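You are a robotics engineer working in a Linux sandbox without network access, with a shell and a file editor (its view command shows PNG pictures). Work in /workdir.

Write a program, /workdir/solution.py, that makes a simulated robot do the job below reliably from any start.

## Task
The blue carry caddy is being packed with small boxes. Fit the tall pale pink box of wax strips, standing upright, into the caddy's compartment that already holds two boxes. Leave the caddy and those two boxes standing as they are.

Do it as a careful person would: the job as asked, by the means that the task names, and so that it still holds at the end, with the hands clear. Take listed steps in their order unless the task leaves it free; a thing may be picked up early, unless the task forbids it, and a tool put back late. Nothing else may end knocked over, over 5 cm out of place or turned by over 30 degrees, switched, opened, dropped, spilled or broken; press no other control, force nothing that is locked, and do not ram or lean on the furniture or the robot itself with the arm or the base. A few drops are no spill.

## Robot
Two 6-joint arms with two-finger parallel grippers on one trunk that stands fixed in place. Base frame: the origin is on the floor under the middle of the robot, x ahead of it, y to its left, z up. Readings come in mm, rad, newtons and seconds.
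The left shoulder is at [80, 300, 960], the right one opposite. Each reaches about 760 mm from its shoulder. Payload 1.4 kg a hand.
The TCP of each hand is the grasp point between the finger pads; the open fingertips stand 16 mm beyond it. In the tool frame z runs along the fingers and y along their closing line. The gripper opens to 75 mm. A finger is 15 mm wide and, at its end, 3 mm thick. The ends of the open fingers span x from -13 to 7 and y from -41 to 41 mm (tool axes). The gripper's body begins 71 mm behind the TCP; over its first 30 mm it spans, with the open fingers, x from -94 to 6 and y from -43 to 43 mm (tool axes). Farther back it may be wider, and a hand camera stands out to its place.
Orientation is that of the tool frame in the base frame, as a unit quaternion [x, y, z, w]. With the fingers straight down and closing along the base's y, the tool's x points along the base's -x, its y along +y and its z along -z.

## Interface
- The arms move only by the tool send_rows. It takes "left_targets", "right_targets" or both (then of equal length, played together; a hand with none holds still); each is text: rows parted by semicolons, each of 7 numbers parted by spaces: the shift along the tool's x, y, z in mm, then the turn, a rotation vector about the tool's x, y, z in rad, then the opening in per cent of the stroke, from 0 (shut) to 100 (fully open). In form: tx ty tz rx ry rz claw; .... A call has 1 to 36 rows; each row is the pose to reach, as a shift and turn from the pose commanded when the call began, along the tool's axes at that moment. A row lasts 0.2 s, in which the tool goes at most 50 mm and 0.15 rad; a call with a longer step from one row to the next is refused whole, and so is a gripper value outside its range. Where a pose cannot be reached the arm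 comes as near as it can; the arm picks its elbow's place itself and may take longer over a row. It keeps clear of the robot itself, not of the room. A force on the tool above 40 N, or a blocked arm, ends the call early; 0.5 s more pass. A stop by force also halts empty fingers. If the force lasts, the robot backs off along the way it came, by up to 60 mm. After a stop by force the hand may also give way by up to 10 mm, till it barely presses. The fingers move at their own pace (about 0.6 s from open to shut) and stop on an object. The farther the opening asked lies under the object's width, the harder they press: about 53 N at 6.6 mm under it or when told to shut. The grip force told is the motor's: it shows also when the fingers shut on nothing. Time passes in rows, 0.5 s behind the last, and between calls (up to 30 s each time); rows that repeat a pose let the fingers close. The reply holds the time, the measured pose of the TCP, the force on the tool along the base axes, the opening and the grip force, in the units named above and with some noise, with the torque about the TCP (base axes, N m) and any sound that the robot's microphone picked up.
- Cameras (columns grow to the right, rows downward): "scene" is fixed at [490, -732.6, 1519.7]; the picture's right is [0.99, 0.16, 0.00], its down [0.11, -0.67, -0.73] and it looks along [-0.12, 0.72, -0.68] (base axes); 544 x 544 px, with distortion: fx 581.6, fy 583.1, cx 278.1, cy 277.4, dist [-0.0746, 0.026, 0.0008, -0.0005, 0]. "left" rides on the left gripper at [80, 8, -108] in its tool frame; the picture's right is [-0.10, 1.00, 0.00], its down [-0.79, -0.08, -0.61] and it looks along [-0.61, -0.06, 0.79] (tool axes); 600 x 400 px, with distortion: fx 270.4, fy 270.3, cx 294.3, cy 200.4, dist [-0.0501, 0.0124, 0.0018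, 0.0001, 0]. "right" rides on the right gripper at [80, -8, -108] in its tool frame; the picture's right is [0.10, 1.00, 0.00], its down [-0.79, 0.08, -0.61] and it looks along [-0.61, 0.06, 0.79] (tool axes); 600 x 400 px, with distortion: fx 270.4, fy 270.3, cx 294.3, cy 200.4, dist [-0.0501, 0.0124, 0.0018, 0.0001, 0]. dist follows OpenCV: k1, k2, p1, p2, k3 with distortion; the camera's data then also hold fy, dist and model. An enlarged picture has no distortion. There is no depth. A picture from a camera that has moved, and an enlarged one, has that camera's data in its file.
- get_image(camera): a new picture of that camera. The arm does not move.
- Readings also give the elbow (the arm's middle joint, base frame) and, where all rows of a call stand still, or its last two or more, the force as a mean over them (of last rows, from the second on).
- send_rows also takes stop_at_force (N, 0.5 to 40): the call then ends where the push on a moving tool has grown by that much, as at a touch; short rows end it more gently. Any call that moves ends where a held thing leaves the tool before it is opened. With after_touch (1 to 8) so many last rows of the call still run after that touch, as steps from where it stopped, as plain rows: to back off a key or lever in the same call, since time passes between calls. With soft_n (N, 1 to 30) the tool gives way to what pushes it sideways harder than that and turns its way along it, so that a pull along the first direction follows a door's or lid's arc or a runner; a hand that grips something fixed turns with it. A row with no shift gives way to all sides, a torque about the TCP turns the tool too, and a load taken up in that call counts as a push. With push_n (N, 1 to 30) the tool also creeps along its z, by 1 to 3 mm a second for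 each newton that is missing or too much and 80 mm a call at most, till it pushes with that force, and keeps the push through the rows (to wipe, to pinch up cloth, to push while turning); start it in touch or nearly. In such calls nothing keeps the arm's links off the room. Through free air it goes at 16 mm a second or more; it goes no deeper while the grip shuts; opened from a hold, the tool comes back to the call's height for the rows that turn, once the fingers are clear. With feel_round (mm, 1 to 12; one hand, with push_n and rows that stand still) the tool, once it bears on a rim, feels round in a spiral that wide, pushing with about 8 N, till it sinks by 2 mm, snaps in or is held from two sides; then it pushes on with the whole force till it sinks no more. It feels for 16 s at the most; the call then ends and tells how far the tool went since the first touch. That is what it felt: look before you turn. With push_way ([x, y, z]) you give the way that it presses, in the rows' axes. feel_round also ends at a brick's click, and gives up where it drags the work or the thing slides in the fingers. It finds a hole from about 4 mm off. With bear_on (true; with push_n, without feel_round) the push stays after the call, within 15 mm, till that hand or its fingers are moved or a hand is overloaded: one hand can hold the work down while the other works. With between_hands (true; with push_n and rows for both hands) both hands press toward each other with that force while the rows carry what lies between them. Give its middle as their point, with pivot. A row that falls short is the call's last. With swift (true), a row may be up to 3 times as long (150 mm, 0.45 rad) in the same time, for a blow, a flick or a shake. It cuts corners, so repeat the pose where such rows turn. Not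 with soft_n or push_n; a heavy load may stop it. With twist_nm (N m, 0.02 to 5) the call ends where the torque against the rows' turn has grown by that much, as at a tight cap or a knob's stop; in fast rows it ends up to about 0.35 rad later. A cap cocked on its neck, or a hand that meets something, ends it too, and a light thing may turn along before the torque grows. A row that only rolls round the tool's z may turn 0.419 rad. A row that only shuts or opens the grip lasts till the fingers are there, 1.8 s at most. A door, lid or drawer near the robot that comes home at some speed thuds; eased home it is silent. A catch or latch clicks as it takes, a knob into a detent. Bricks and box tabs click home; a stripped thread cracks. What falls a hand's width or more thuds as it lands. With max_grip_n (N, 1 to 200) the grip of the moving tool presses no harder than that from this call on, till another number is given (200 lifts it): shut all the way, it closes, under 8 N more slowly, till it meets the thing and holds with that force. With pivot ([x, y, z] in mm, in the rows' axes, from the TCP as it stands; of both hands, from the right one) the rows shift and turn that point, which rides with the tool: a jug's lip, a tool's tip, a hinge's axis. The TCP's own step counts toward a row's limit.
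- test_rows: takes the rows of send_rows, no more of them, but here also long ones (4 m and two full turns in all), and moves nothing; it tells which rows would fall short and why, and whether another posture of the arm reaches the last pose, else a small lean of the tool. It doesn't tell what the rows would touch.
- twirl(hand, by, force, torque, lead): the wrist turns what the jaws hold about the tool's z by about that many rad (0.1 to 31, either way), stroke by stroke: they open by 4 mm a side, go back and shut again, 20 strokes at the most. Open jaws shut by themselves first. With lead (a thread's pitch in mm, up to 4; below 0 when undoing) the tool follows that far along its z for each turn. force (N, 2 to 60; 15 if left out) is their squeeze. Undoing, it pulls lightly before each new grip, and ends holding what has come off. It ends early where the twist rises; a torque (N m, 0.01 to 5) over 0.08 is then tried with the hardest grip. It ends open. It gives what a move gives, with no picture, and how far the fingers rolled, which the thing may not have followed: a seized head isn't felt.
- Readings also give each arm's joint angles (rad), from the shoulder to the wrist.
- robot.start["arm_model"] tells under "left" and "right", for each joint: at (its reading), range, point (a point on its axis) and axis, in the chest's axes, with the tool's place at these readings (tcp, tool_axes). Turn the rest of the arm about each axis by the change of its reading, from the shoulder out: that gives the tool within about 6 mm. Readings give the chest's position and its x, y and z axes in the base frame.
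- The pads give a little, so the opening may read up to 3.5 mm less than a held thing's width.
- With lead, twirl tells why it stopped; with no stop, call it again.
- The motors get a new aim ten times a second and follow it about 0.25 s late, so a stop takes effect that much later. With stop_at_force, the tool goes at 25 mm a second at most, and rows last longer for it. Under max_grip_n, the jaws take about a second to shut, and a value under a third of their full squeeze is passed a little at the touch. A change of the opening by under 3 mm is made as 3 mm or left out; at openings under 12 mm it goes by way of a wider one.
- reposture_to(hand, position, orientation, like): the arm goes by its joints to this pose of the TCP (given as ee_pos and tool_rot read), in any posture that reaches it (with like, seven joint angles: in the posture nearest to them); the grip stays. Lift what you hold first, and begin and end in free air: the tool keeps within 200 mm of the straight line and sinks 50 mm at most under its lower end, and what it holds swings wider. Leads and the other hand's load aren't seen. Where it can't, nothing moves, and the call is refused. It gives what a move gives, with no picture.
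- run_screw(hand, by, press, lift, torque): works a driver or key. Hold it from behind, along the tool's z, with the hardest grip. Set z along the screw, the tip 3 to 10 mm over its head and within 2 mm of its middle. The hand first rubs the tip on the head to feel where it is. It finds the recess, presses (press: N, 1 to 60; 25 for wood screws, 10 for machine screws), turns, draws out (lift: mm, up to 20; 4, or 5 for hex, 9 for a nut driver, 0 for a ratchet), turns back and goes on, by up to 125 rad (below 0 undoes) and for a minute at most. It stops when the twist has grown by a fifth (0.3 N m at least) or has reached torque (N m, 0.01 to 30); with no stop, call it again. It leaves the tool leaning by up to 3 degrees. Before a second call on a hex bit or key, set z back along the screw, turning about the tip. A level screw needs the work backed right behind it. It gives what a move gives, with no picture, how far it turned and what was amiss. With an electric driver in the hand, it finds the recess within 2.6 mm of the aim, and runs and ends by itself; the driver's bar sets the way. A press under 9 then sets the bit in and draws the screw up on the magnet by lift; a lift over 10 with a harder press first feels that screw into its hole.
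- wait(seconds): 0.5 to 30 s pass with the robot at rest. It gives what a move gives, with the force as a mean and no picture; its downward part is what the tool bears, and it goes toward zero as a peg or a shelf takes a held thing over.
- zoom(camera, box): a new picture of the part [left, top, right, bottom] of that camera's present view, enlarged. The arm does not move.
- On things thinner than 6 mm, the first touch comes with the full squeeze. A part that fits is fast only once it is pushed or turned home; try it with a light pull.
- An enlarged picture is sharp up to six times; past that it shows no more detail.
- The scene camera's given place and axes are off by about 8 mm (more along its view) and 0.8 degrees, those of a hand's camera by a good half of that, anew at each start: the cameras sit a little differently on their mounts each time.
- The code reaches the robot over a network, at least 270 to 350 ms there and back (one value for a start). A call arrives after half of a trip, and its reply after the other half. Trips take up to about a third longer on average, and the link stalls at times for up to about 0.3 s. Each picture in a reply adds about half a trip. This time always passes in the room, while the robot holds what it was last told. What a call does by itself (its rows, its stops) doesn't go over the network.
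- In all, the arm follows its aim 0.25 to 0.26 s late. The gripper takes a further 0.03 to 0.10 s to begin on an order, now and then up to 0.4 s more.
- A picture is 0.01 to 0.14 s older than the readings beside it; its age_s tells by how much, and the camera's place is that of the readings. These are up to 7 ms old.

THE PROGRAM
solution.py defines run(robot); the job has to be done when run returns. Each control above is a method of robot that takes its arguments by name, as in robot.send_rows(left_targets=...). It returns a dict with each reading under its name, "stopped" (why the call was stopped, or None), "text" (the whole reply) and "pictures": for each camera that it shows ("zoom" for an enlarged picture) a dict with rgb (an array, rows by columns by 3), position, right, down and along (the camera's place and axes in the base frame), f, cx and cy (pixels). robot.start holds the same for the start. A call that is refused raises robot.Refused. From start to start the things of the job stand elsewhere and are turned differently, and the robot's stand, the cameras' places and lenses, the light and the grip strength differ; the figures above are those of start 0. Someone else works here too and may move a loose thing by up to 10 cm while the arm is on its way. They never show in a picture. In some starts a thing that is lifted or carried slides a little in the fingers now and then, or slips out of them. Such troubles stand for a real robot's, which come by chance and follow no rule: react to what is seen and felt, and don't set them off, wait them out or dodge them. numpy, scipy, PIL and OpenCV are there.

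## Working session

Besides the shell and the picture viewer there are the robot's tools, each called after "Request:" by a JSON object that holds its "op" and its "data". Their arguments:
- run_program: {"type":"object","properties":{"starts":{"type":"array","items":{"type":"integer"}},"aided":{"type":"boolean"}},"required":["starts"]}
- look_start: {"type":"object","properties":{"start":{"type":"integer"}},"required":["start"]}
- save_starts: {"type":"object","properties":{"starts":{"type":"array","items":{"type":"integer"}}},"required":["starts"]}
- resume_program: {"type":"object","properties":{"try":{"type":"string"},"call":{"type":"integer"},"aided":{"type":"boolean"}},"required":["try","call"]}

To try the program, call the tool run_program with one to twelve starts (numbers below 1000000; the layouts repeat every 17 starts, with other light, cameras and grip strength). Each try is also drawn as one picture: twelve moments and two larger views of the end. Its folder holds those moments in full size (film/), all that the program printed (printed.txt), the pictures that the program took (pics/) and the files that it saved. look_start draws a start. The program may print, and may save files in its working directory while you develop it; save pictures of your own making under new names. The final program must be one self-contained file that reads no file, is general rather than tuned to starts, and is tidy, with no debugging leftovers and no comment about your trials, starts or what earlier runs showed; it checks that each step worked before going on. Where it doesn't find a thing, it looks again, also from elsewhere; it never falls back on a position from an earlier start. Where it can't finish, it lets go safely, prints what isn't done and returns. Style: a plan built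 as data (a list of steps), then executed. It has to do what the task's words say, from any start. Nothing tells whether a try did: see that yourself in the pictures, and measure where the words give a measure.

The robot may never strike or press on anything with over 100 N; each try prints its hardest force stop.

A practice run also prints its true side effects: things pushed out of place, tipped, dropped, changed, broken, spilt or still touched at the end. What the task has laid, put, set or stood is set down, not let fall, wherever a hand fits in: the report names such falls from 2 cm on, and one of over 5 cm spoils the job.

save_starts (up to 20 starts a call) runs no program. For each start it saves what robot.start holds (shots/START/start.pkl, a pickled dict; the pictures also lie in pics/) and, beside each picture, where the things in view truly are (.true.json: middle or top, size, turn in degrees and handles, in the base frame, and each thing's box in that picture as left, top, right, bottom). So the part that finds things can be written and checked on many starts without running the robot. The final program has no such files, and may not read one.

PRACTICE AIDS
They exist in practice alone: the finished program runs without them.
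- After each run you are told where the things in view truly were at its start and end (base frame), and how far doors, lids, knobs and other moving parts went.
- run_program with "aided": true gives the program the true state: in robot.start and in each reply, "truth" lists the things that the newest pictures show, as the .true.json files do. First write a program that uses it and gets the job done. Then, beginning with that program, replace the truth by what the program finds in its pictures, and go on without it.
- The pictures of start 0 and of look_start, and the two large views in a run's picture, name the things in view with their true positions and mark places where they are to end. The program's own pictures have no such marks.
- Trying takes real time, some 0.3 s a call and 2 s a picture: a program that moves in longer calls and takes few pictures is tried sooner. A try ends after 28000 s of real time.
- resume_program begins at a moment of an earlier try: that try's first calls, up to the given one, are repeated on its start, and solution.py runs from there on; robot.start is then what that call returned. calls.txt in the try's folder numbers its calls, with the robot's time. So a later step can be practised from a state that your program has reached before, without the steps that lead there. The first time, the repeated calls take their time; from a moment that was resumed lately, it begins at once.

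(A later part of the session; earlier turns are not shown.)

```bash
cd /workdir; cat src/a_head.py src/d_arm.py
```

```text
"""Stand the box of wax strips in the caddy, between the two boxes that are packed there.

The things are found by fitting their known shapes to the edges in the pictures.  The same fit
tells where a hand truly is, so the last stretch of every approach is steered by its camera.
Lengths are in mm and angles in rad; a pose is a 4 x 4 matrix.
"""
import copy
import itertools
from collections import namedtuple

import cv2
import numpy as np
from scipy.spatial import ConvexHull
from scipy.spatial.transform import Rotation

DEG = np.pi / 180
HANDS = ("left", "right")

WORKTOP = 850.0
WAX_SIZE = np.array([75.0, 25.0, 135.0])
PACKED_SIZE = np.array([80.0, 50.0, 85.0])
CADDY_FLOOR, CADDY_RIM, CADDY_HANDLE = 4.0, 115.0, 208.5
COMPARTMENT_LENGTH = 310.0
COMPARTMENT_MIDDLE = 59.0       # from the divider
STROKE = 75.0


class Trouble(Exception):
    """A step did not work out."""


# ---------------------------------------------------------------- poses and shapes

def pose(place=(0, 0, 0), turn=(0, 0, 0)):
    """The pose(s) with this origin and this rotation vector."""
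    place, turn = np.broadcast_arrays(np.asarray(place, float), np.asarray(turn, float))
    result = np.zeros(place.shape[:-1] + (4, 4))
    matrices = Rotation.from_rotvec(turn.reshape(-1, 3).copy()).as_matrix()
    result[..., :3, :3] = matrices.reshape(place.shape + (3,))
    result[..., :3, 3], result[..., 3, 3] = place, 1
    return result


def stack(*columns):
    return np.stack(np.broadcast_arrays(*columns), -1).astype(float)


def upright(x, y, z, yaw):
    return pose(stack(x, y, z), stack(0, 0, yaw))


def tool_pose(place, azimuth, tilt):
    """The hand with its fingers tilted up from straight down, towards this azimuth."""
    return pose(place, stack(0, 0, azimuth)) @ pose(turn=stack(0, np.pi - tilt, 0))


def inverse(frame):
    return np.linalg.inv(frame)


def carry(frame, points):
    """Points given in a frame (or in each of many), in the parent's coordinates."""
    return points @ np.swapaxes(frame[..., :3, :3], -1, -2) + frame[..., None, :3, 3]


def difference(start, end):
    """The shift and the turn about its own origin that take one pose to another."""
    turns = end[..., :3, :3] @ np.swapaxes(start[..., :3, :3], -1, -2)
    turn = Rotation.from_matrix(turns.reshape(-1, 3, 3)).as_rotvec().reshape(turns.shape[:-1])
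    return np.concatenate([end[..., :3, 3] - start[..., :3, 3], turn], -1)


def nudged(frame, change):
    """The pose(s) after such a shift and turn."""
    result = pose(turn=change[..., 3:]) @ frame
    result[..., :3, 3] = frame[..., :3, 3] + change[..., :3]
    return result


def between(start, end, shares):
    """The poses at these shares of the straight way from one pose to another."""
    return nudged(start, np.multiply.outer(shares, difference(start, end)))


def heading(frame):
    return np.arctan2(frame[..., 1, 0], frame[..., 0, 0])


def lean(frame):
    return np.arccos(np.clip(frame[..., 2, 2], -1, 1))


def corners(*axes):
    """Every combination of the values on these axes."""
    return np.array(list(itertools.product(*axes)), float)


def rounded(length, width, radius, z):
    arc = np.linspace(0, np.pi / 2, 5)
    quarter = stack(length / 2 - radius * (1 - np.cos(arc)), width / 2 - radius * (1 - np.sin(arc)), z)
    return np.vstack([quarter * sign for sign in corners((1, -1), (1, -1), (1,))])


class Shape:
    """A union of convex parts, each given by its corners."""

    def __init__(self, *parts, spacing=4.0):
        self.parts, self.planes, samples = parts, [], []
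        for number, part in enumerate(parts):
            hull = ConvexHull(part)
            self.planes.append(np.unique(hull.equations.round(5), axis=0))
            for face, others in enumerate(hull.neighbors):
                for other in others[others > face]:
                    sides = hull.equations[[face, other]]
                    if sides[0, :3] @ sides[1, :3] < 0.9999:
                        start, end = part[np.intersect1d(hull.simplices[face], hull.simplices[other])]
                        count = int(np.linalg.norm(end - start) / spacing + 0.5)
                        samples += [(start + (end - start) * (k + 0.5) / count, end - start, sides, number)
                                    for k in range(count)]
        self.points, self.tangents, self.sides, self.owner = map(np.array, zip(*samples))
        self.skeleton = np.vstack([self.points, *parts])

    def pierced(self, eye, points, margin):
        """For each part and point: how far along the ray to the point the part begins (inf: never)."""
        entries = []
        for planes in self.planes:
            closing = (points - eye) @ planes[:, :3].T + 1e-9
            crossing = (margin - planes[:, :3] @ eye - planes[:, 3]) / closing
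            enter = np.where(closing < 0, crossing, 0).max(1)
            leave = np.where(closing > 0, crossing, np.inf).min(1)
            entries.append(np.where(enter < leave, enter, np.inf))
        return np.array(entries)

    def outline(self, eye, creases):
        """Points on the edges seen from the eye, the outward normals of their sight planes, and
        whether they are on the silhouette."""
        facing = (self.sides @ np.r_[eye, 1] > 0).sum(1)
        seen = (facing == 1) | (creases & (facing == 2))
        points = self.points[seen]
        normals = np.cross(self.tangents[seen], points - eye)
        normals *= np.where((normals * self.sides[seen].sum(1)[:, :3]).sum(1) < 0, -1, 1)[:, None]
        entries = self.pierced(eye, points, 0.3)
        entries[self.owner[seen], np.arange(len(points))] = np.inf
        free = np.isinf(entries).all(0)
        return points[free], normals[free], facing[seen][free] == 1

    def distance(self, points):
        """A lower bound on the distance of each point from the shape."""
        return np.min([(points @ planes[:, :3].T + planes[:, 3]).max(-1) for planes in self.planes], 0)


def cuboid(size, spacing=3.0):
    return Shape(corners(*zip(-size / 2, size / 2)), spacing=spacing)


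def handle_part(low, high, start=None, end=None):
    """A piece of the caddy's handle plate; where no end is given it runs to the sloping side."""
    def slope(z):
        return np.interp(z, [CADDY_RIM, CADDY_HANDLE], [175, 100])
    return np.vstack([corners((start or -slope(z), end or slope(z)), (-3.5, 3.5), (z,)) for z in (low, high)])


def wall(axis, sign):
    """One of the caddy's four sloping walls."""
    levels = []
    for z, half, thickness in ((0, (162, 112), 4), (CADDY_RIM, (180, 130), 9)):
        spans = [(-half[0], half[0]), (-half[1], half[1])]
        spans[axis] = (sign * half[axis], sign * (half[axis] - thickness))
        levels.append(corners(*spans, (z,)))
    return np.vstack(levels)


def fingers(width):
    """Both fingers at this opening, in the tool frame."""
    profile = ((16, 7, -4.3, 2.6), (-13.6, 9, -26, 6.5), (-53, 9.7, -46.6, 22.4), (-70, 11, -53, 23))
    sections = [np.array([(front, 0, z), (front, thickness, z), (back, 0, z)]) for z, front, back, thickness in profile]
    return [(np.vstack(pair) + (0, width / 2, 0)) * (1, side, 1)
            for pair in zip(sections, sections[1:]) for side in (1, -1)]


PALM = corners((-94, 9), (-62, 62), (-101, -69))
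WAX = cuboid(WAX_SIZE)
PACKED = cuboid(PACKED_SIZE)
CADDY = Shape(np.vstack([rounded(359, 260, 34.5, CADDY_RIM), rounded(359, 260, 34.5, CADDY_RIM - 1.6)]),
              np.vstack([rounded(350, 251, 30, CADDY_RIM - 1.6), rounded(324, 223, 27, 0)]),
              handle_part(CADDY_RIM, 148), handle_part(186, CADDY_HANDLE),
              handle_part(148, 186, end=-60.5), handle_part(148, 186, start=60.5))
CADDY_WALLS = Shape(*[wall(axis, sign) for axis in (0, 1) for sign in (1, -1)],
                    np.vstack([handle_part(CADDY_RIM, CADDY_HANDLE), corners((-162, 162), (-4, 4), (0,))]),
                    spacing=50)


# ---------------------------------------------------------------- the arms

def camera_pose(picture):
    axes = Rotation.from_matrix(np.c_[picture["right"], picture["down"], picture["along"]])
    return pose(picture["position"], axes.as_rotvec())


class Arm:
    """One arm.  Its offset leads from the pose that the motors tell to the one that the camera shows."""

    def __init__(self, robot, hand):
        self.robot, self.hand, self.opening = robot, hand, STROKE
        self.offset, self.learnt_at = np.eye(4), np.eye(4)
        self.take(robot.start)
        self.mount = self.given_mount = inverse(self.read) @ camera_pose(robot.start["pictures"][hand])

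    @property
    def pose(self):
        return self.read @ self.offset

    def take(self, reply):
        turn = Rotation.from_quat(reply[self.hand + "_tool_rot"]).as_rotvec()
        self.read = pose(reply[self.hand + "_ee_pos"], turn)
        self.width = reply[self.hand + "_gripper_width"]

    def send(self, frames, **options):
        """Play these poses as rows."""
        rows = difference(np.eye(4), inverse(self.read) @ frames @ inverse(self.offset))
        text = ";".join(" ".join(f"{value:.4f}" for value in (*row, 100 * self.opening / STROKE)) for row in rows)
        try:
            reply = self.robot.send_rows(**{self.hand + "_targets": text}, **options)
        except self.robot.Refused as refusal:
            raise Trouble(f"the robot refused: {refusal}") from None
        self.take(reply)
        if reply["stopped"]:
            raise Trouble(f"the {self.hand} arm was stopped: {reply['stopped']}")

    def move(self, *waypoints, pace=25):
        """Go straight from pose to pose, by at most pace mm a row."""
        frames = []
        for start, end in zip((self.pose, *waypoints), waypoints):
            shift, turn = np.linalg.norm(difference(start, end).reshape(2, 3), axis=1)
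            count = int(max(shift, 250 * turn) / pace) + 1
            frames += list(between(start, end, np.arange(1, count + 1) / count))
        for first in range(0, len(frames), 35):
            part = frames[first:first + 35]
            self.send(np.array(part + part[-1:]))

    def miss(self, target):
        """How far the hand is from a pose.  A degree counts as a millimetre, and height counts less."""
        return np.linalg.norm(difference(self.pose, target) * (1, 1, 0.4, 1 / DEG, 1 / DEG, 1 / DEG))

    def reach(self, target, within, pace=25):
        """Move to a pose, and make up for what the soft joints leave."""
        for _ in range(4):
            if self.miss(target) < within:
                return
            self.move(target, pace=pace)
            if self.miss(target) > within + 12:
                raise Trouble(f"the {self.hand} arm does not get where it should")

    def open_to(self, opening, **options):
        self.opening = opening
        self.send(np.array([self.pose] * 2), **options)

    def picture(self):
        picture = self.robot.get_image(camera=self.hand)["pictures"][self.hand]
        self.read = camera_pose(picture) @ inverse(self.given_mount)
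        return picture

    def view(self):
        """The hand's view.  Its pose is the less sure, the farther the hand has gone since that was last learnt."""
        picture = self.picture()
        way = min(np.linalg.norm(difference(self.learnt_at, self.read) / spread(250, 40)), 1)
        return View(picture, self.pose, spread(3 + 4 * way, 0.8 + 1.7 * way), self.mount,
                    Shape(*fingers(self.width), PALM, spacing=50))

    def learn(self, view):
        """Take the pose of a fitted view for the hand's true one."""
        self.offset, self.learnt_at = inverse(self.read) @ view.pose, self.read

    def forget(self):
        self.learnt_at = np.eye(4)

    def find_mount(self):
        """Tell from the outline of the fingers how the camera sits on the hand."""
        view = View(self.picture(), self.given_mount, spread(4, 0.35))
        fit([view], [Thing(Shape(*fingers(self.width), spacing=2), "dark", np.eye(4))],
            (20, 14, 10, 8, 6, 5, 4, 3, 3), [Thing(Shape(PALM), "dark", np.eye(4))])
        self.mount = view.pose
```

```bash
cd /workdir; cat src/e_job.py
```

```text
# ---------------------------------------------------------------- the job

LOOKOUTS = ((270, 230, -25, 30), (320, 150, -10, 30), (300, 330, -45, 35))
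PARKED = (270, 380, -5, 35)
GRIP_FORCE = 14.0       # N, gentle on a carton
MOST_SWING = 8 * DEG    # of the box in the fingers, that the hand makes up for
FOOT = pose((0, 0, -WAX_SIZE[2] / 2))
ROUNDS = 7


class Job:
    """What is known of the caddy and the box, and the steps that work on them."""

    def __init__(self, robot):
        self.robot = robot
        self.arms = [Arm(robot, hand) for hand in HANDS]
        self.views = []
        self.caddy = self.box = self.transfer = None
        self.slot = None        # the middle of the gap, in the caddy's frame
        self.goal = None        # the box's pose in the gap, in the caddy's frame
        self.load = None        # the box in the hand's frame, while it is held
        self.done = False

    @property
    def arm(self):
        return self.transfer.arm

    # Finding the things.

    def raise_hands(self):
        for arm in self.arms:
            x, y, z = arm.pose[:3, 3]
            back = -12 * np.array([1, (y - 300 * SIDE[arm.hand]) / (x - 60), 0])
            arm.move(*[pose(back + (0, 0, up)) @ arm.pose for up in (20, max(1005 - z, 20))],
                     lookout(arm.hand, 270, 300, 0, 30), lookout(arm.hand))
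            arm.find_mount()

    def scene_view(self):
        picture = self.robot.get_image(camera="scene")["pictures"]["scene"]
        return View(picture, camera_pose(picture), spread(6, 0.6))

    def survey(self):
        """Find the caddy and the box with all three cameras, from elsewhere if need be."""
        for spot in LOOKOUTS:
            for arm in self.arms:
                arm.reach(lookout(arm.hand, *spot), 15)
                arm.open_to(8)
                arm.forget()
            self.views = [arm.view() for arm in self.arms] + [self.scene_view()]
            if self.find_caddy() and self.find_box():
                for arm, view in zip(self.arms, self.views):
                    arm.learn(view)
                return
        raise Trouble("the caddy, with the box standing beside it, is not to be seen")

    def find_caddy(self):
        def merit(caddy):
            return np.mean(sorted(view.support(caddy)[0] for view in self.views)[-2:])

        starts = [search_caddy(self.views, (550, 0, yaw)) for yaw in np.arange(4) * np.pi / 4]
        candidates = [Thing(CADDY, "blue", start, spread((40, 40, 0), (0, 0, 10)), CADDY_WALLS) for start in starts]
        self.caddy, seen = best_fit(self.views, candidates, COARSE, merit)
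        note("caddy", seen)  #DEV
        for view in self.views:
            view.expect(spread(2, 0.4))
        self.caddy.expect(spread((1, 1, 0), (0, 0, 0.2)))
        return seen > 0.55

    def find_box(self):
        grid = corners(np.arange(280, 760, 7), np.arange(-450, 450, 7), np.arange(0, np.pi, 12 * DEG))
        frames = upright(grid[:, 0], grid[:, 1], WORKTOP + WAX_SIZE[2] / 2, grid[:, 2])
        frames = frames[CADDY.distance(carry(inverse(self.caddy.pose), frames[:, :3, 3])) > 10]
        judges = [BoxScore(view) for view in self.views]
        candidates = [Thing(WAX, "pale", frame, spread((10, 10, 0), (0, 0, 10)))
                      for frame in distinct(frames, sum(judge(frames) for judge in judges), 3, 25)]
        self.box, seen = best_fit(self.views, candidates, FINE,
                                  lambda box: sum(judge(box.pose[None])[0] for judge in judges), [self.caddy])
        note("box", seen, [judge(self.box.pose[None])[0] for judge in judges])  #DEV
        return seen > 0.55

    def peeks(self):
        """Views into the caddy from close above its near rim, each from another place."""
        options = []
        for arm, back, azimuth, tilt in itertools.product(self.arms, (150, 190), (-25, 0, 25), (30, 40, 50)):
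            above = upright(*self.caddy.pose[:2, 3], LOOKOUT_HEIGHT, azimuth * DEG)
            spot = aloof(above, back, 0) @ tool_pose((0, 0, 0), 0, tilt * DEG)
            merit = ease(arm, [lookout(arm.hand), spot], self.caddy.pose)[0]
            options.append((merit - abs(azimuth) / 300 - tilt / 200 - back / 1000, arm, spot))
        for _, arm, spot in sorted(options, key=lambda option: -option[0])[:7:3]:
            self.make_room(arm)
            arm.reach(spot, 15)
            view = arm.view()
            arm.reach(lookout(arm.hand), 15)
            self.caddy.expect(spread((2, 2, 0), (0, 0, 0.5)))
            fit([view], [self.caddy], COARSE)
            view.expect(spread(1, 0.2))
            self.shown = [view]  #DEV
            yield view

    def find_slot(self):
        """Find the compartment with the two boxes, and the spot in it that is farthest from them."""
        if self.slot is not None:
            return
        places, views = np.arange(-118.0, 119, 2), list(self.views)
        for view in self.peeks():
            views.append(view)
            seen, across, taken = max(self.packed_pair(views, places, side * COMPARTMENT_MIDDLE) for side in (-1, 1))
            room = np.abs(np.subtract.outer(places, taken)).min(1) - PACKED_SIZE[0] / 2
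            room = np.minimum(room, COMPARTMENT_LENGTH / 2 - np.abs(places))
            note("slot", seen, across, taken, view.support(self.caddy))  #DEV
            if seen > 50 and room.max() > 45:
                self.slot = pose((places[np.argmax(room)], across, CADDY_FLOOR + WAX_SIZE[2] / 2))
                return
        raise Trouble("no compartment shows two boxes and a gap")

    def packed_pair(self, views, places, across):
        """The two places along a compartment that look most like packed boxes, and how much the weaker does."""
        scores = np.zeros(len(places))
        for (k, along), view in itertools.product(enumerate(places), views):
            box = Thing(PACKED, "any", self.caddy.pose @ pose((along, across, CADDY_FLOOR + PACKED_SIZE[2] / 2)))
            share, count = view.support(box, [self.caddy])
            scores[k] += (share - 0.3) * count
        first = np.argmax(scores)
        second = np.argmax(np.where(np.abs(places - places[first]) > PACKED_SIZE[0] + 6, scores, -np.inf))
        return scores[second], across, (places[first], places[second])

    def is_free(self, place):
        """Whether most pictures show nothing blue at each point around a box's foot."""
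        points = carry(place @ FOOT, corners((-50, -25, 0, 25, 50), (-25, 0, 25), (25,)))
        blue = [sample(view.blue, view.project(points)[0][None])[0] for view in self.views]
        return (np.median(blue, 0) < 0.5).all()

    def choose(self):
        transfer = choose_transfer(self.arms, self.box.pose, self.caddy.pose, self.slot, self.is_free)
        if transfer.arm is None:
            raise Trouble("neither hand has a way to carry the box")
        note("plan", transfer.ease, transfer.into_caddy, transfer.arm.hand, 180 - lean(transfer.grip) / DEG, 67.5 - transfer.grip[2, 3])  #DEV
        self.transfer, self.box.pose = transfer, transfer.source
        self.goal = inverse(self.caddy.pose) @ transfer.target if transfer.into_caddy else None

    # Picking the box up.

    def make_room(self, working=None):
        """Park one hand aside, and bring the working one to its lookout."""
        working = working or self.arm
        for arm in sorted(self.arms, key=lambda arm: arm is working):
            arm.reach(lookout(arm.hand) if arm is working else lookout(arm.hand, *PARKED), 15)

    def open_hand(self):
        self.arm.open_to(OPEN)
        self.load = None
        if self.arm.width < OPEN - 10:
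            raise Trouble("the fingers do not open")

    def approach(self, share, within, pace):
        self.arm.reach(aloof(self.box.pose, *self.transfer.stand_off * share) @ self.transfer.grip, within, pace)

    def sight_box(self, doubt):
        """Find the box in the hand's picture, up to doubt mm from where it is thought to be."""
        view = self.arm.view()
        self.caddy.expect(spread((3, 3, 0), (0, 0, 0.5)))
        self.box.expect(spread((doubt, doubt, 0), (0, 0, doubt / 3)))
        fit([view], [self.caddy], COARSE if doubt > 20 else COARSE[4:], [self.box])
        judge = BoxScore(view)
        steps = np.linspace(-doubt, doubt, 13)
        tries = self.box.pose @ upright(*corners(steps, steps, steps[::2] / 2, steps[::2] * 0.7 * DEG).T)
        best = tries[np.argmax(judge(tries))]
        lower = pose((0, 0, self.box.pose[2, 3] - best[2, 3]))
        self.box.pose, view.pose = lower @ best, lower @ view.pose
        fit([view], [self.box, self.caddy], (8, *FINE))
        self.shown = [view]  #DEV
        note("sight box", judge(self.box.pose[None])[0], view.support(self.box), view.support(self.caddy, [self.box]), difference(self.box.expected, self.box.pose), difference(view.expected, view.pose))  #DEV
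        if judge(self.box.pose[None])[0] < 0.1 or view.support(self.box)[0] < 0.7:
            raise Trouble("the box is not where it was")
        self.arm.learn(view)

    def grip(self):
        meant = inverse(self.transfer.grip)
        off = difference(meant, inverse(self.arm.pose) @ self.box.pose)
        self.arm.open_to(0, max_grip_n=GRIP_FORCE)
        self.load = Thing(WAX, "pale", nudged(meant, off * (1, 0, 1, 0, 1, 0)))
        self.check_grip()

    def holds_box(self):
        return self.load is not None and abs(self.arm.width - WAX_SIZE[1]) < 4

    def check_grip(self):
        if not self.holds_box():
            raise Trouble("the fingers do not hold the box")

    # Carrying it.

    @property
    def target(self):
        return self.caddy.pose @ self.goal if self.transfer.into_caddy else self.transfer.target

    @property
    def swing(self):
        return difference(inverse(self.transfer.grip), self.load.pose)[4]

    def bring(self, box, within, pace):
        """Take the box to a pose.  If it has swung far in the fingers, only its foot gets there."""
        slant = pose(turn=(0, self.swing - np.clip(self.swing, -MOST_SWING, MOST_SWING), 0))
        self.arm.reach(box @ FOOT @ slant @ inverse(self.load.pose @ FOOT), within, pace)
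        self.check_grip()

    def lift(self):
        foot = self.arm.pose @ self.load.pose @ FOOT
        self.bring(upright(*foot[:2, 3], self.transfer.source[2, 3] + self.transfer.lift, heading(foot)), 6, 15)

    def convey(self, back, up, within, pace):
        self.bring(aloof(self.target, back, up), within, pace)

    def sight_load(self):
        """See how the box sits in the fingers, and where the caddy is from there.  Returns how well that shows."""
        view = self.arm.view()
        by_hand = inverse(view.pose) @ self.caddy.pose
        before = self.load.pose  #DEV
        self.load = search_load(view, self.load.pose, [Thing(CADDY, "blue", by_hand, solid=CADDY_WALLS)])
        held = Thing(WAX, "pale", view.pose @ self.load.pose)
        note("load", view.support(held, [self.caddy]), difference(before, self.load.pose), inverse(self.load.pose)[:3, 3], self.swing / DEG)  #DEV
        self.caddy.expect(spread((6, 6, 0), (0, 0, 1)))
        fit([view], [self.caddy], COARSE, [held])
        note("caddy", view.support(self.caddy, [held]), difference(self.caddy.expected, self.caddy.pose), difference(view.expected, view.pose))  #DEV
        self.shown = [view]  #DEV
        self.arm.learn(view)
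        return view.support(self.caddy, [held])[0]

    def check_hold(self, at_caddy):
        """Make sure that the box is still well held and, when it is there, that the caddy is where it was."""
        if self.sight_load() < 0.55 and at_caddy:
            raise Trouble("the caddy is not where it was")
        x, _, z = inverse(self.load.pose)[:3, 3]
        if min(WAX_SIZE[0] / 2 - abs(x), WAX_SIZE[2] / 2 - z) < 6 or abs(self.swing) > MOST_SWING + 3 * DEG:
            raise Trouble("the box has slid too far in the fingers")

    def touch_down(self):
        """Let the hand sink till the box bears on something."""
        for _ in range(8):
            height, down = self.arm.pose[2, 3], self.arm.read[:3, :3].T @ (0, 0, -1)
            self.arm.send(np.array([self.arm.pose] * 6), push_n=3, push_way=down.tolist())
            if self.arm.pose[2, 3] > height - 5 or not self.holds_box():
                return

    def set_down(self):
        self.touch_down()
        self.check_grip()
        self.box.pose = self.arm.pose @ self.load.pose
        note("down", difference(self.target, self.box.pose))  #DEV
        if self.box.pose[2, 3] > self.target[2, 3] + 18:
            raise Trouble("the box does not come to rest where it should")

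    def withdraw(self):
        """Draw the open hand back from the box and go up to the lookout."""
        if self.arm.pose[2, 3] < WORKTOP + WAX_SIZE[2] + 25:
            back, up = self.transfer.stand_off
            ahead = np.cross(self.arm.pose[:3, 1], (0, 0, 1))
            self.arm.reach(pose(-back * ahead + (0, 0, up)) @ self.arm.pose, 10, 15)
        self.arm.reach(lookout(self.arm.hand), 15)

    def inspect(self):
        """Make sure that the box stands upright in the gap."""
        for view in self.peeks():
            self.box.pose = self.caddy.pose @ self.goal
            self.box.expect(spread((8, 8, 3), (4, 4, 6)))
            fit([view], [self.box], (12, 8, *FINE), [self.caddy])
            share, count = view.support(self.box, [self.caddy])
            off = difference(self.caddy.pose @ self.goal, self.box.pose)
            note("inspect", share, count, off)  #DEV
            if share > 0.6 and count > 30 and lean(self.box.pose) < 6 * DEG and np.abs(off[:3]).max() < 25:
                self.done = True
                return
        raise Trouble("the box is not to be seen upright in the gap")

    def turn_back(self):
        self.transfer = self.transfer._replace(target=self.transfer.source, into_caddy=False)


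# ---------------------------------------------------------------- the plan

# A step is its name, its action and that action's arguments.
SURVEY = [("find the caddy and the box", Job.survey),
          ("find the gap between the packed boxes", Job.find_slot),
          ("choose a hand and a grasp", Job.choose)]
PICK = [("make room", Job.make_room),
        ("open the hand", Job.open_hand),
        ("go before the box", Job.approach, 1, 8, 25),
        ("sight the box", Job.sight_box, 36),
        ("come closer", Job.approach, 0.45, 4, 15),
        ("sight the box from close by", Job.sight_box, 12),
        ("straddle the box", Job.approach, 0, 3, 10),
        ("sight the box between the fingers", Job.sight_box, 6),
        ("centre on the box", Job.approach, 0, 3, 10),
        ("grip the box", Job.grip),
        ("check the grip", Job.check_hold, False),
        ("lift the box", Job.lift)]
LET_GO = [("let go", Job.open_hand),
          ("withdraw", Job.withdraw)]
PUT_DOWN = [("lower the box", Job.convey, 0, 14, 4, 10),
            ("set it down", Job.set_down),
            *LET_GO]


def onto_worktop(lift):
    return [("sight the box in the hand", Job.sight_load),
            ("carry it across", Job.convey, 0, lift, 6, 15),
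            ("sight it again", Job.sight_load),
            *PUT_DOWN]


def into_caddy(lift):
    return [("keep hold of the box", Job.check_hold, False),
            ("carry it before the caddy", Job.convey, 60, lift, 10, 20),
            ("sight the caddy", Job.check_hold, True),
            ("carry it over the gap", Job.convey, 0, lift, 5, 15),
            ("sight the gap", Job.check_hold, True),
            ("centre it over the gap", Job.convey, 0, lift, 6, 10),
            ("lower it halfway", Job.convey, 0, 65, 6, 10),
            ("sight it in the gap", Job.sight_load),
            *PUT_DOWN,
            ("check the result", Job.inspect)]


def put_back(lift):
    return [("turn back", Job.turn_back),
            ("sight the box in the hand", Job.sight_load),
            ("lift it clear", Job.lift),
            *onto_worktop(lift)]


def execute(job, steps):
    """Do the steps in turn.  Returns whether all of them worked."""
    for name, action, *arguments in steps:
        try:
            action(job, *arguments)
        except Trouble as trouble:
            print(f"Could not {name}: {trouble}.")
            return False
        finally:  #DEV
            snap(job, name)  #DEV
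    return True


def clear_hand(job):
    """Put a box that is held back where it stood, or else down where it is, and take the hand away."""
    if job.holds_box() and execute(job, put_back(job.transfer.lift)):
        return
    if job.holds_box():
        execute(job, [("set the box down", Job.touch_down)])
    execute(job, LET_GO)


def run(robot):
    job = Job(robot)
    execute(job, [("raise the hands", Job.raise_hands)])
    for _ in range(ROUNDS):
        if execute(job, SURVEY):
            carrying = into_caddy if job.transfer.into_caddy else onto_worktop
            if not execute(job, PICK + carrying(job.transfer.lift)):
                clear_hand(job)
        if job.done:
            print("Done: the box of wax strips stands between the two boxes in the caddy.")
            return
    print("Not done: the box of wax strips is not seen to stand in the caddy's gap.")
```

```bash
cd /workdir; cat src/c_plan.py
```

```text
# ---------------------------------------------------------------- choosing a way to carry the box

SIDE = {"left": 1, "right": -1}
JOINT_LOW = np.array([-1.536, 0.49, -1.536, -1.39, -2.06])      # shoulder, elbow and the three of the wrist
JOINT_HIGH = np.array([2.06, 3.054, 1.536, 1.39, 2.06])
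OPEN = 64.0
LOOKOUT_HEIGHT = 1090.0
HAND = Shape(*fingers(OPEN), PALM,
             corners((5, 100), (-22, 22), (-130, -92)),          # the camera on its stick
             corners((-82, -4), (-38, 38), (-200, -101)), spacing=30)
ROOM = Shape(corners((0, 1000), (-800, 800), (0, WORKTOP + 22)),         # the worktop and what lies flat on it
             corners((430, 1000), (340, 800), (0, 1135)),                # the place of the tall bottles
             corners((600, 1000), (-800, 800), (1275, 1600)),            # the shelves
             corners((-300, 150), (-800, 800), (0, 910)),                # the robot's deck
             corners((-300, 80), (-80, 80), (0, 1600)), spacing=500)     # and its mast
# The grasps to choose from: the hand's tilt, how far beyond the box's middle and below its top it grips, how
# far behind and above that it waits, and how high it lifts the box to turn it.  A deep grasp is the surest,
# a short one asks the least reach, and a low one suits a cramped wrist.
DEEP = ((30, -14, 44), (40, -12, 44), (45, -9, 43), (50, -6, 42), (55, -3, 39), (60, 0, 35), (65, 3, 31))
SHORT = ((50, -15, 36), (55, -12, 33), (60, -10, 29), (65, -8, 26), (70, -8, 22))
LOW = tuple((tilt, -15, 42) for tilt in range(0, 61, 10))
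TILT, ALONG, DEPTH, BACK, RISE, LIFT = np.array([(*grasp, 85, 85, 70) for grasp in DEEP + SHORT]
                                                + [(*grasp, 60, 15, 28) for grasp in LOW], float).T
GRIPS = tool_pose(stack(ALONG, 0, WAX_SIZE[2] / 2 - DEPTH), 0, TILT * DEG)
LIKING = 1 - 0.001 * np.abs(TILT - 45) - 0.15 * (RISE < RISE.max()) - 0.04 * np.maximum(39 - DEPTH, 0)
LIFT_OVER_RIM = CADDY_RIM + 36
AMPLE = 0.7             # the ease beyond which no better way is sought

Transfer = namedtuple("Transfer", "ease arm source target grip stand_off lift into_caddy")


def lookout(hand, x=270, y=230, azimuth=-25, tilt=30):
    """A pose high above the things, mirrored for the right hand."""
    return tool_pose((x, y * SIDE[hand], LOOKOUT_HEIGHT), azimuth * SIDE[hand] * DEG, tilt * DEG)


def posture(arm, tools):
    """How far the arm's joints are from their limits at these tool poses, and points along its forearm."""
    tools = tools @ inverse(arm.offset)
    place, x, z, up = tools[..., :3, 3], tools[..., :3, 0], tools[..., :3, 2], np.array([0, 0, 1.0])
    wrist = place - 43.4 * x - 166.7 * z
    reach = wrist - (60, 300 * SIDE[arm.hand], 960)
    azimuth = np.arctan2(reach[..., 1], reach[..., 0])
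    ahead, across = stack(np.cos(azimuth), np.sin(azimuth), 0), stack(-np.sin(azimuth), np.cos(azimuth), 0)
    pitch = np.arctan2((z * ahead).sum(-1), z[..., 2]) % (2 * np.pi)
    link = ahead * np.sin(pitch)[..., None] + up * np.cos(pitch)[..., None]
    motor = np.cross(across, link)
    out, high = ((reach - 73.8 * link) * ahead).sum(-1) - 20, (reach - 73.8 * link)[..., 2]
    elbow = np.arccos(np.clip((out ** 2 + high ** 2 - 264 ** 2 - 252.3 ** 2) / (2 * 264 * 252.3), -1, 1))
    shoulder = np.arctan2(out, high) - np.arctan2(252.3 * np.sin(elbow), 264 + 252.3 * np.cos(elbow))
    joints = stack(shoulder, elbow + 0.2405, pitch - shoulder - elbow - 0.2405,
                   np.arcsin(np.clip((z * across).sum(-1), -1, 1)),
                   np.arctan2((np.cross(motor, x) * z).sum(-1), (motor * x).sum(-1)))
    forearm = np.stack([wrist, wrist - 65 * motor, wrist - 73.8 * link], -2)
    return np.minimum(joints - JOINT_LOW, JOINT_HIGH - joints).min(-1), forearm


def ease(arm, route, caddy, standing=None, load=None, berth=20):
    """How freely a hand can follow a route of poses, or each of many: 1 with room to spare, 0 or less not at all.

    The box may be standing at some pose, or be the load at some pose in the hand.  The berth is how far the
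    hand would rather stay from the caddy."""
    route = [frames.reshape(-1, 4, 4) for frames in np.broadcast_arrays(*route)]
    result = np.min([posture(arm, frames)[0] for frames in route], 0) / 0.25
    for start, end in zip(route, route[1:]):
        open_ = result > 0
        if not open_.any():
            break
        tools = between(start[open_], end[open_], np.linspace(0, 1, 6))
        joint_room, forearm = posture(arm, tools)
        by_caddy = inverse(caddy) @ tools
        rooms = [joint_room[..., None] / 0.25, (ROOM.distance(forearm) - 40) / 20,
                 ROOM.distance(carry(tools, HAND.skeleton)) / 20,
                 CADDY_WALLS.distance(carry(by_caddy, HAND.skeleton)) / berth]
        if standing is not None:
            rooms.append(HAND.distance(carry(inverse(tools) @ standing, WAX.skeleton[::5])) / 18)
        if load is not None:
            rooms.append(CADDY_WALLS.distance(carry(by_caddy @ load[open_], WAX.skeleton[::5])) / 14)
        result[open_] = np.minimum(result[open_], np.min([room.min((0, 2)) for room in rooms], 0))
    return 1 - (1 - np.minimum(result, 1)) ** 2


def aloof(box, back, up):
    """The pose(s) of a box drawn back towards the hand and lifted.  Its x axis points away from the hand."""
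    return pose(stack(0, 0, up)) @ box @ pose(stack(-back, 0, 0))


def best_transfer(arms, box, targets, caddy, into_caddy):
    """The easiest way to carry the box to one of these poses: which hand, from which side, with which grasp."""
    lifts, ends = np.maximum(LIFT, LIFT_OVER_RIM * into_caddy), targets[:, None]
    best = Transfer(0, *[None] * 7)
    for arm in arms:
        home = lookout(arm.hand)
        arrivals = aloof(ends, 60 * into_caddy, lifts) @ GRIPS
        route = [arrivals, aloof(ends, 0, lifts) @ GRIPS, ends @ GRIPS, aloof(ends, BACK, RISE) @ GRIPS, home]
        placing = ease(arm, route, caddy, berth=12 if into_caddy else 20).reshape(len(targets), -1)
        for source in (box, box @ upright(0, 0, 0, np.pi)):
            lifted = aloof(source, 0, lifts) @ GRIPS
            route = [home, aloof(source, BACK, RISE) @ GRIPS, source @ GRIPS, lifted]
            scores = np.minimum(placing, ease(arm, route, caddy, standing=box))
            to, by = np.nonzero(scores * LIKING > best.ease)
            if len(to):
                carrying = ease(arm, [lifted[by], arrivals[to, by]], caddy, load=inverse(GRIPS[by]))
                turn = np.abs(difference(source, targets[to])[:, 5])
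                score, to, by = max(zip(np.minimum(scores[to, by], carrying) * (LIKING[by] - 0.02 * turn), to, by))
                if score > best.ease:
                    best = Transfer(score, arm, source, targets[to], GRIPS[by], np.array([BACK[by], RISE[by]]),
                                    lifts[by], into_caddy)
    return best


def choose_transfer(arms, box, caddy, slot, is_free):
    """Straight into the caddy if a hand can do that with ease, else first to a handier place on the worktop."""
    slots = caddy @ slot @ upright(0, 0, 0, np.arange(0, 360, 10) * DEG)
    best = best_transfer(arms, box, slots, caddy, True)
    merit = 2 * best.ease
    towards = ((caddy @ slot)[:3, 3] - box[:3, 3]) * (1, 1, 0)
    for shift, turn in itertools.product((0, 40, 80, 120), (0, 30, -30, 60, -60, 90)):
        if merit > AMPLE - shift / 400:
            break
        place = pose(towards * shift / np.linalg.norm(towards)) @ box @ upright(0, 0, 0, turn * DEG)
        if CADDY.distance(carry(inverse(caddy) @ place, WAX.skeleton)).min() < 15 or not is_free(place):
            continue
        first = best_transfer(arms, box, place @ upright(0, 0, 0, np.array([0, np.pi])), caddy, False)
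        if first.ease - shift / 1000 > merit:
            second = best_transfer(arms, place, slots, caddy, True).ease
            both = min(first.ease, second) + 0.1 * second - shift / 1000
            if second > 0 and both > merit:
                best, merit = first, both
    return best
```

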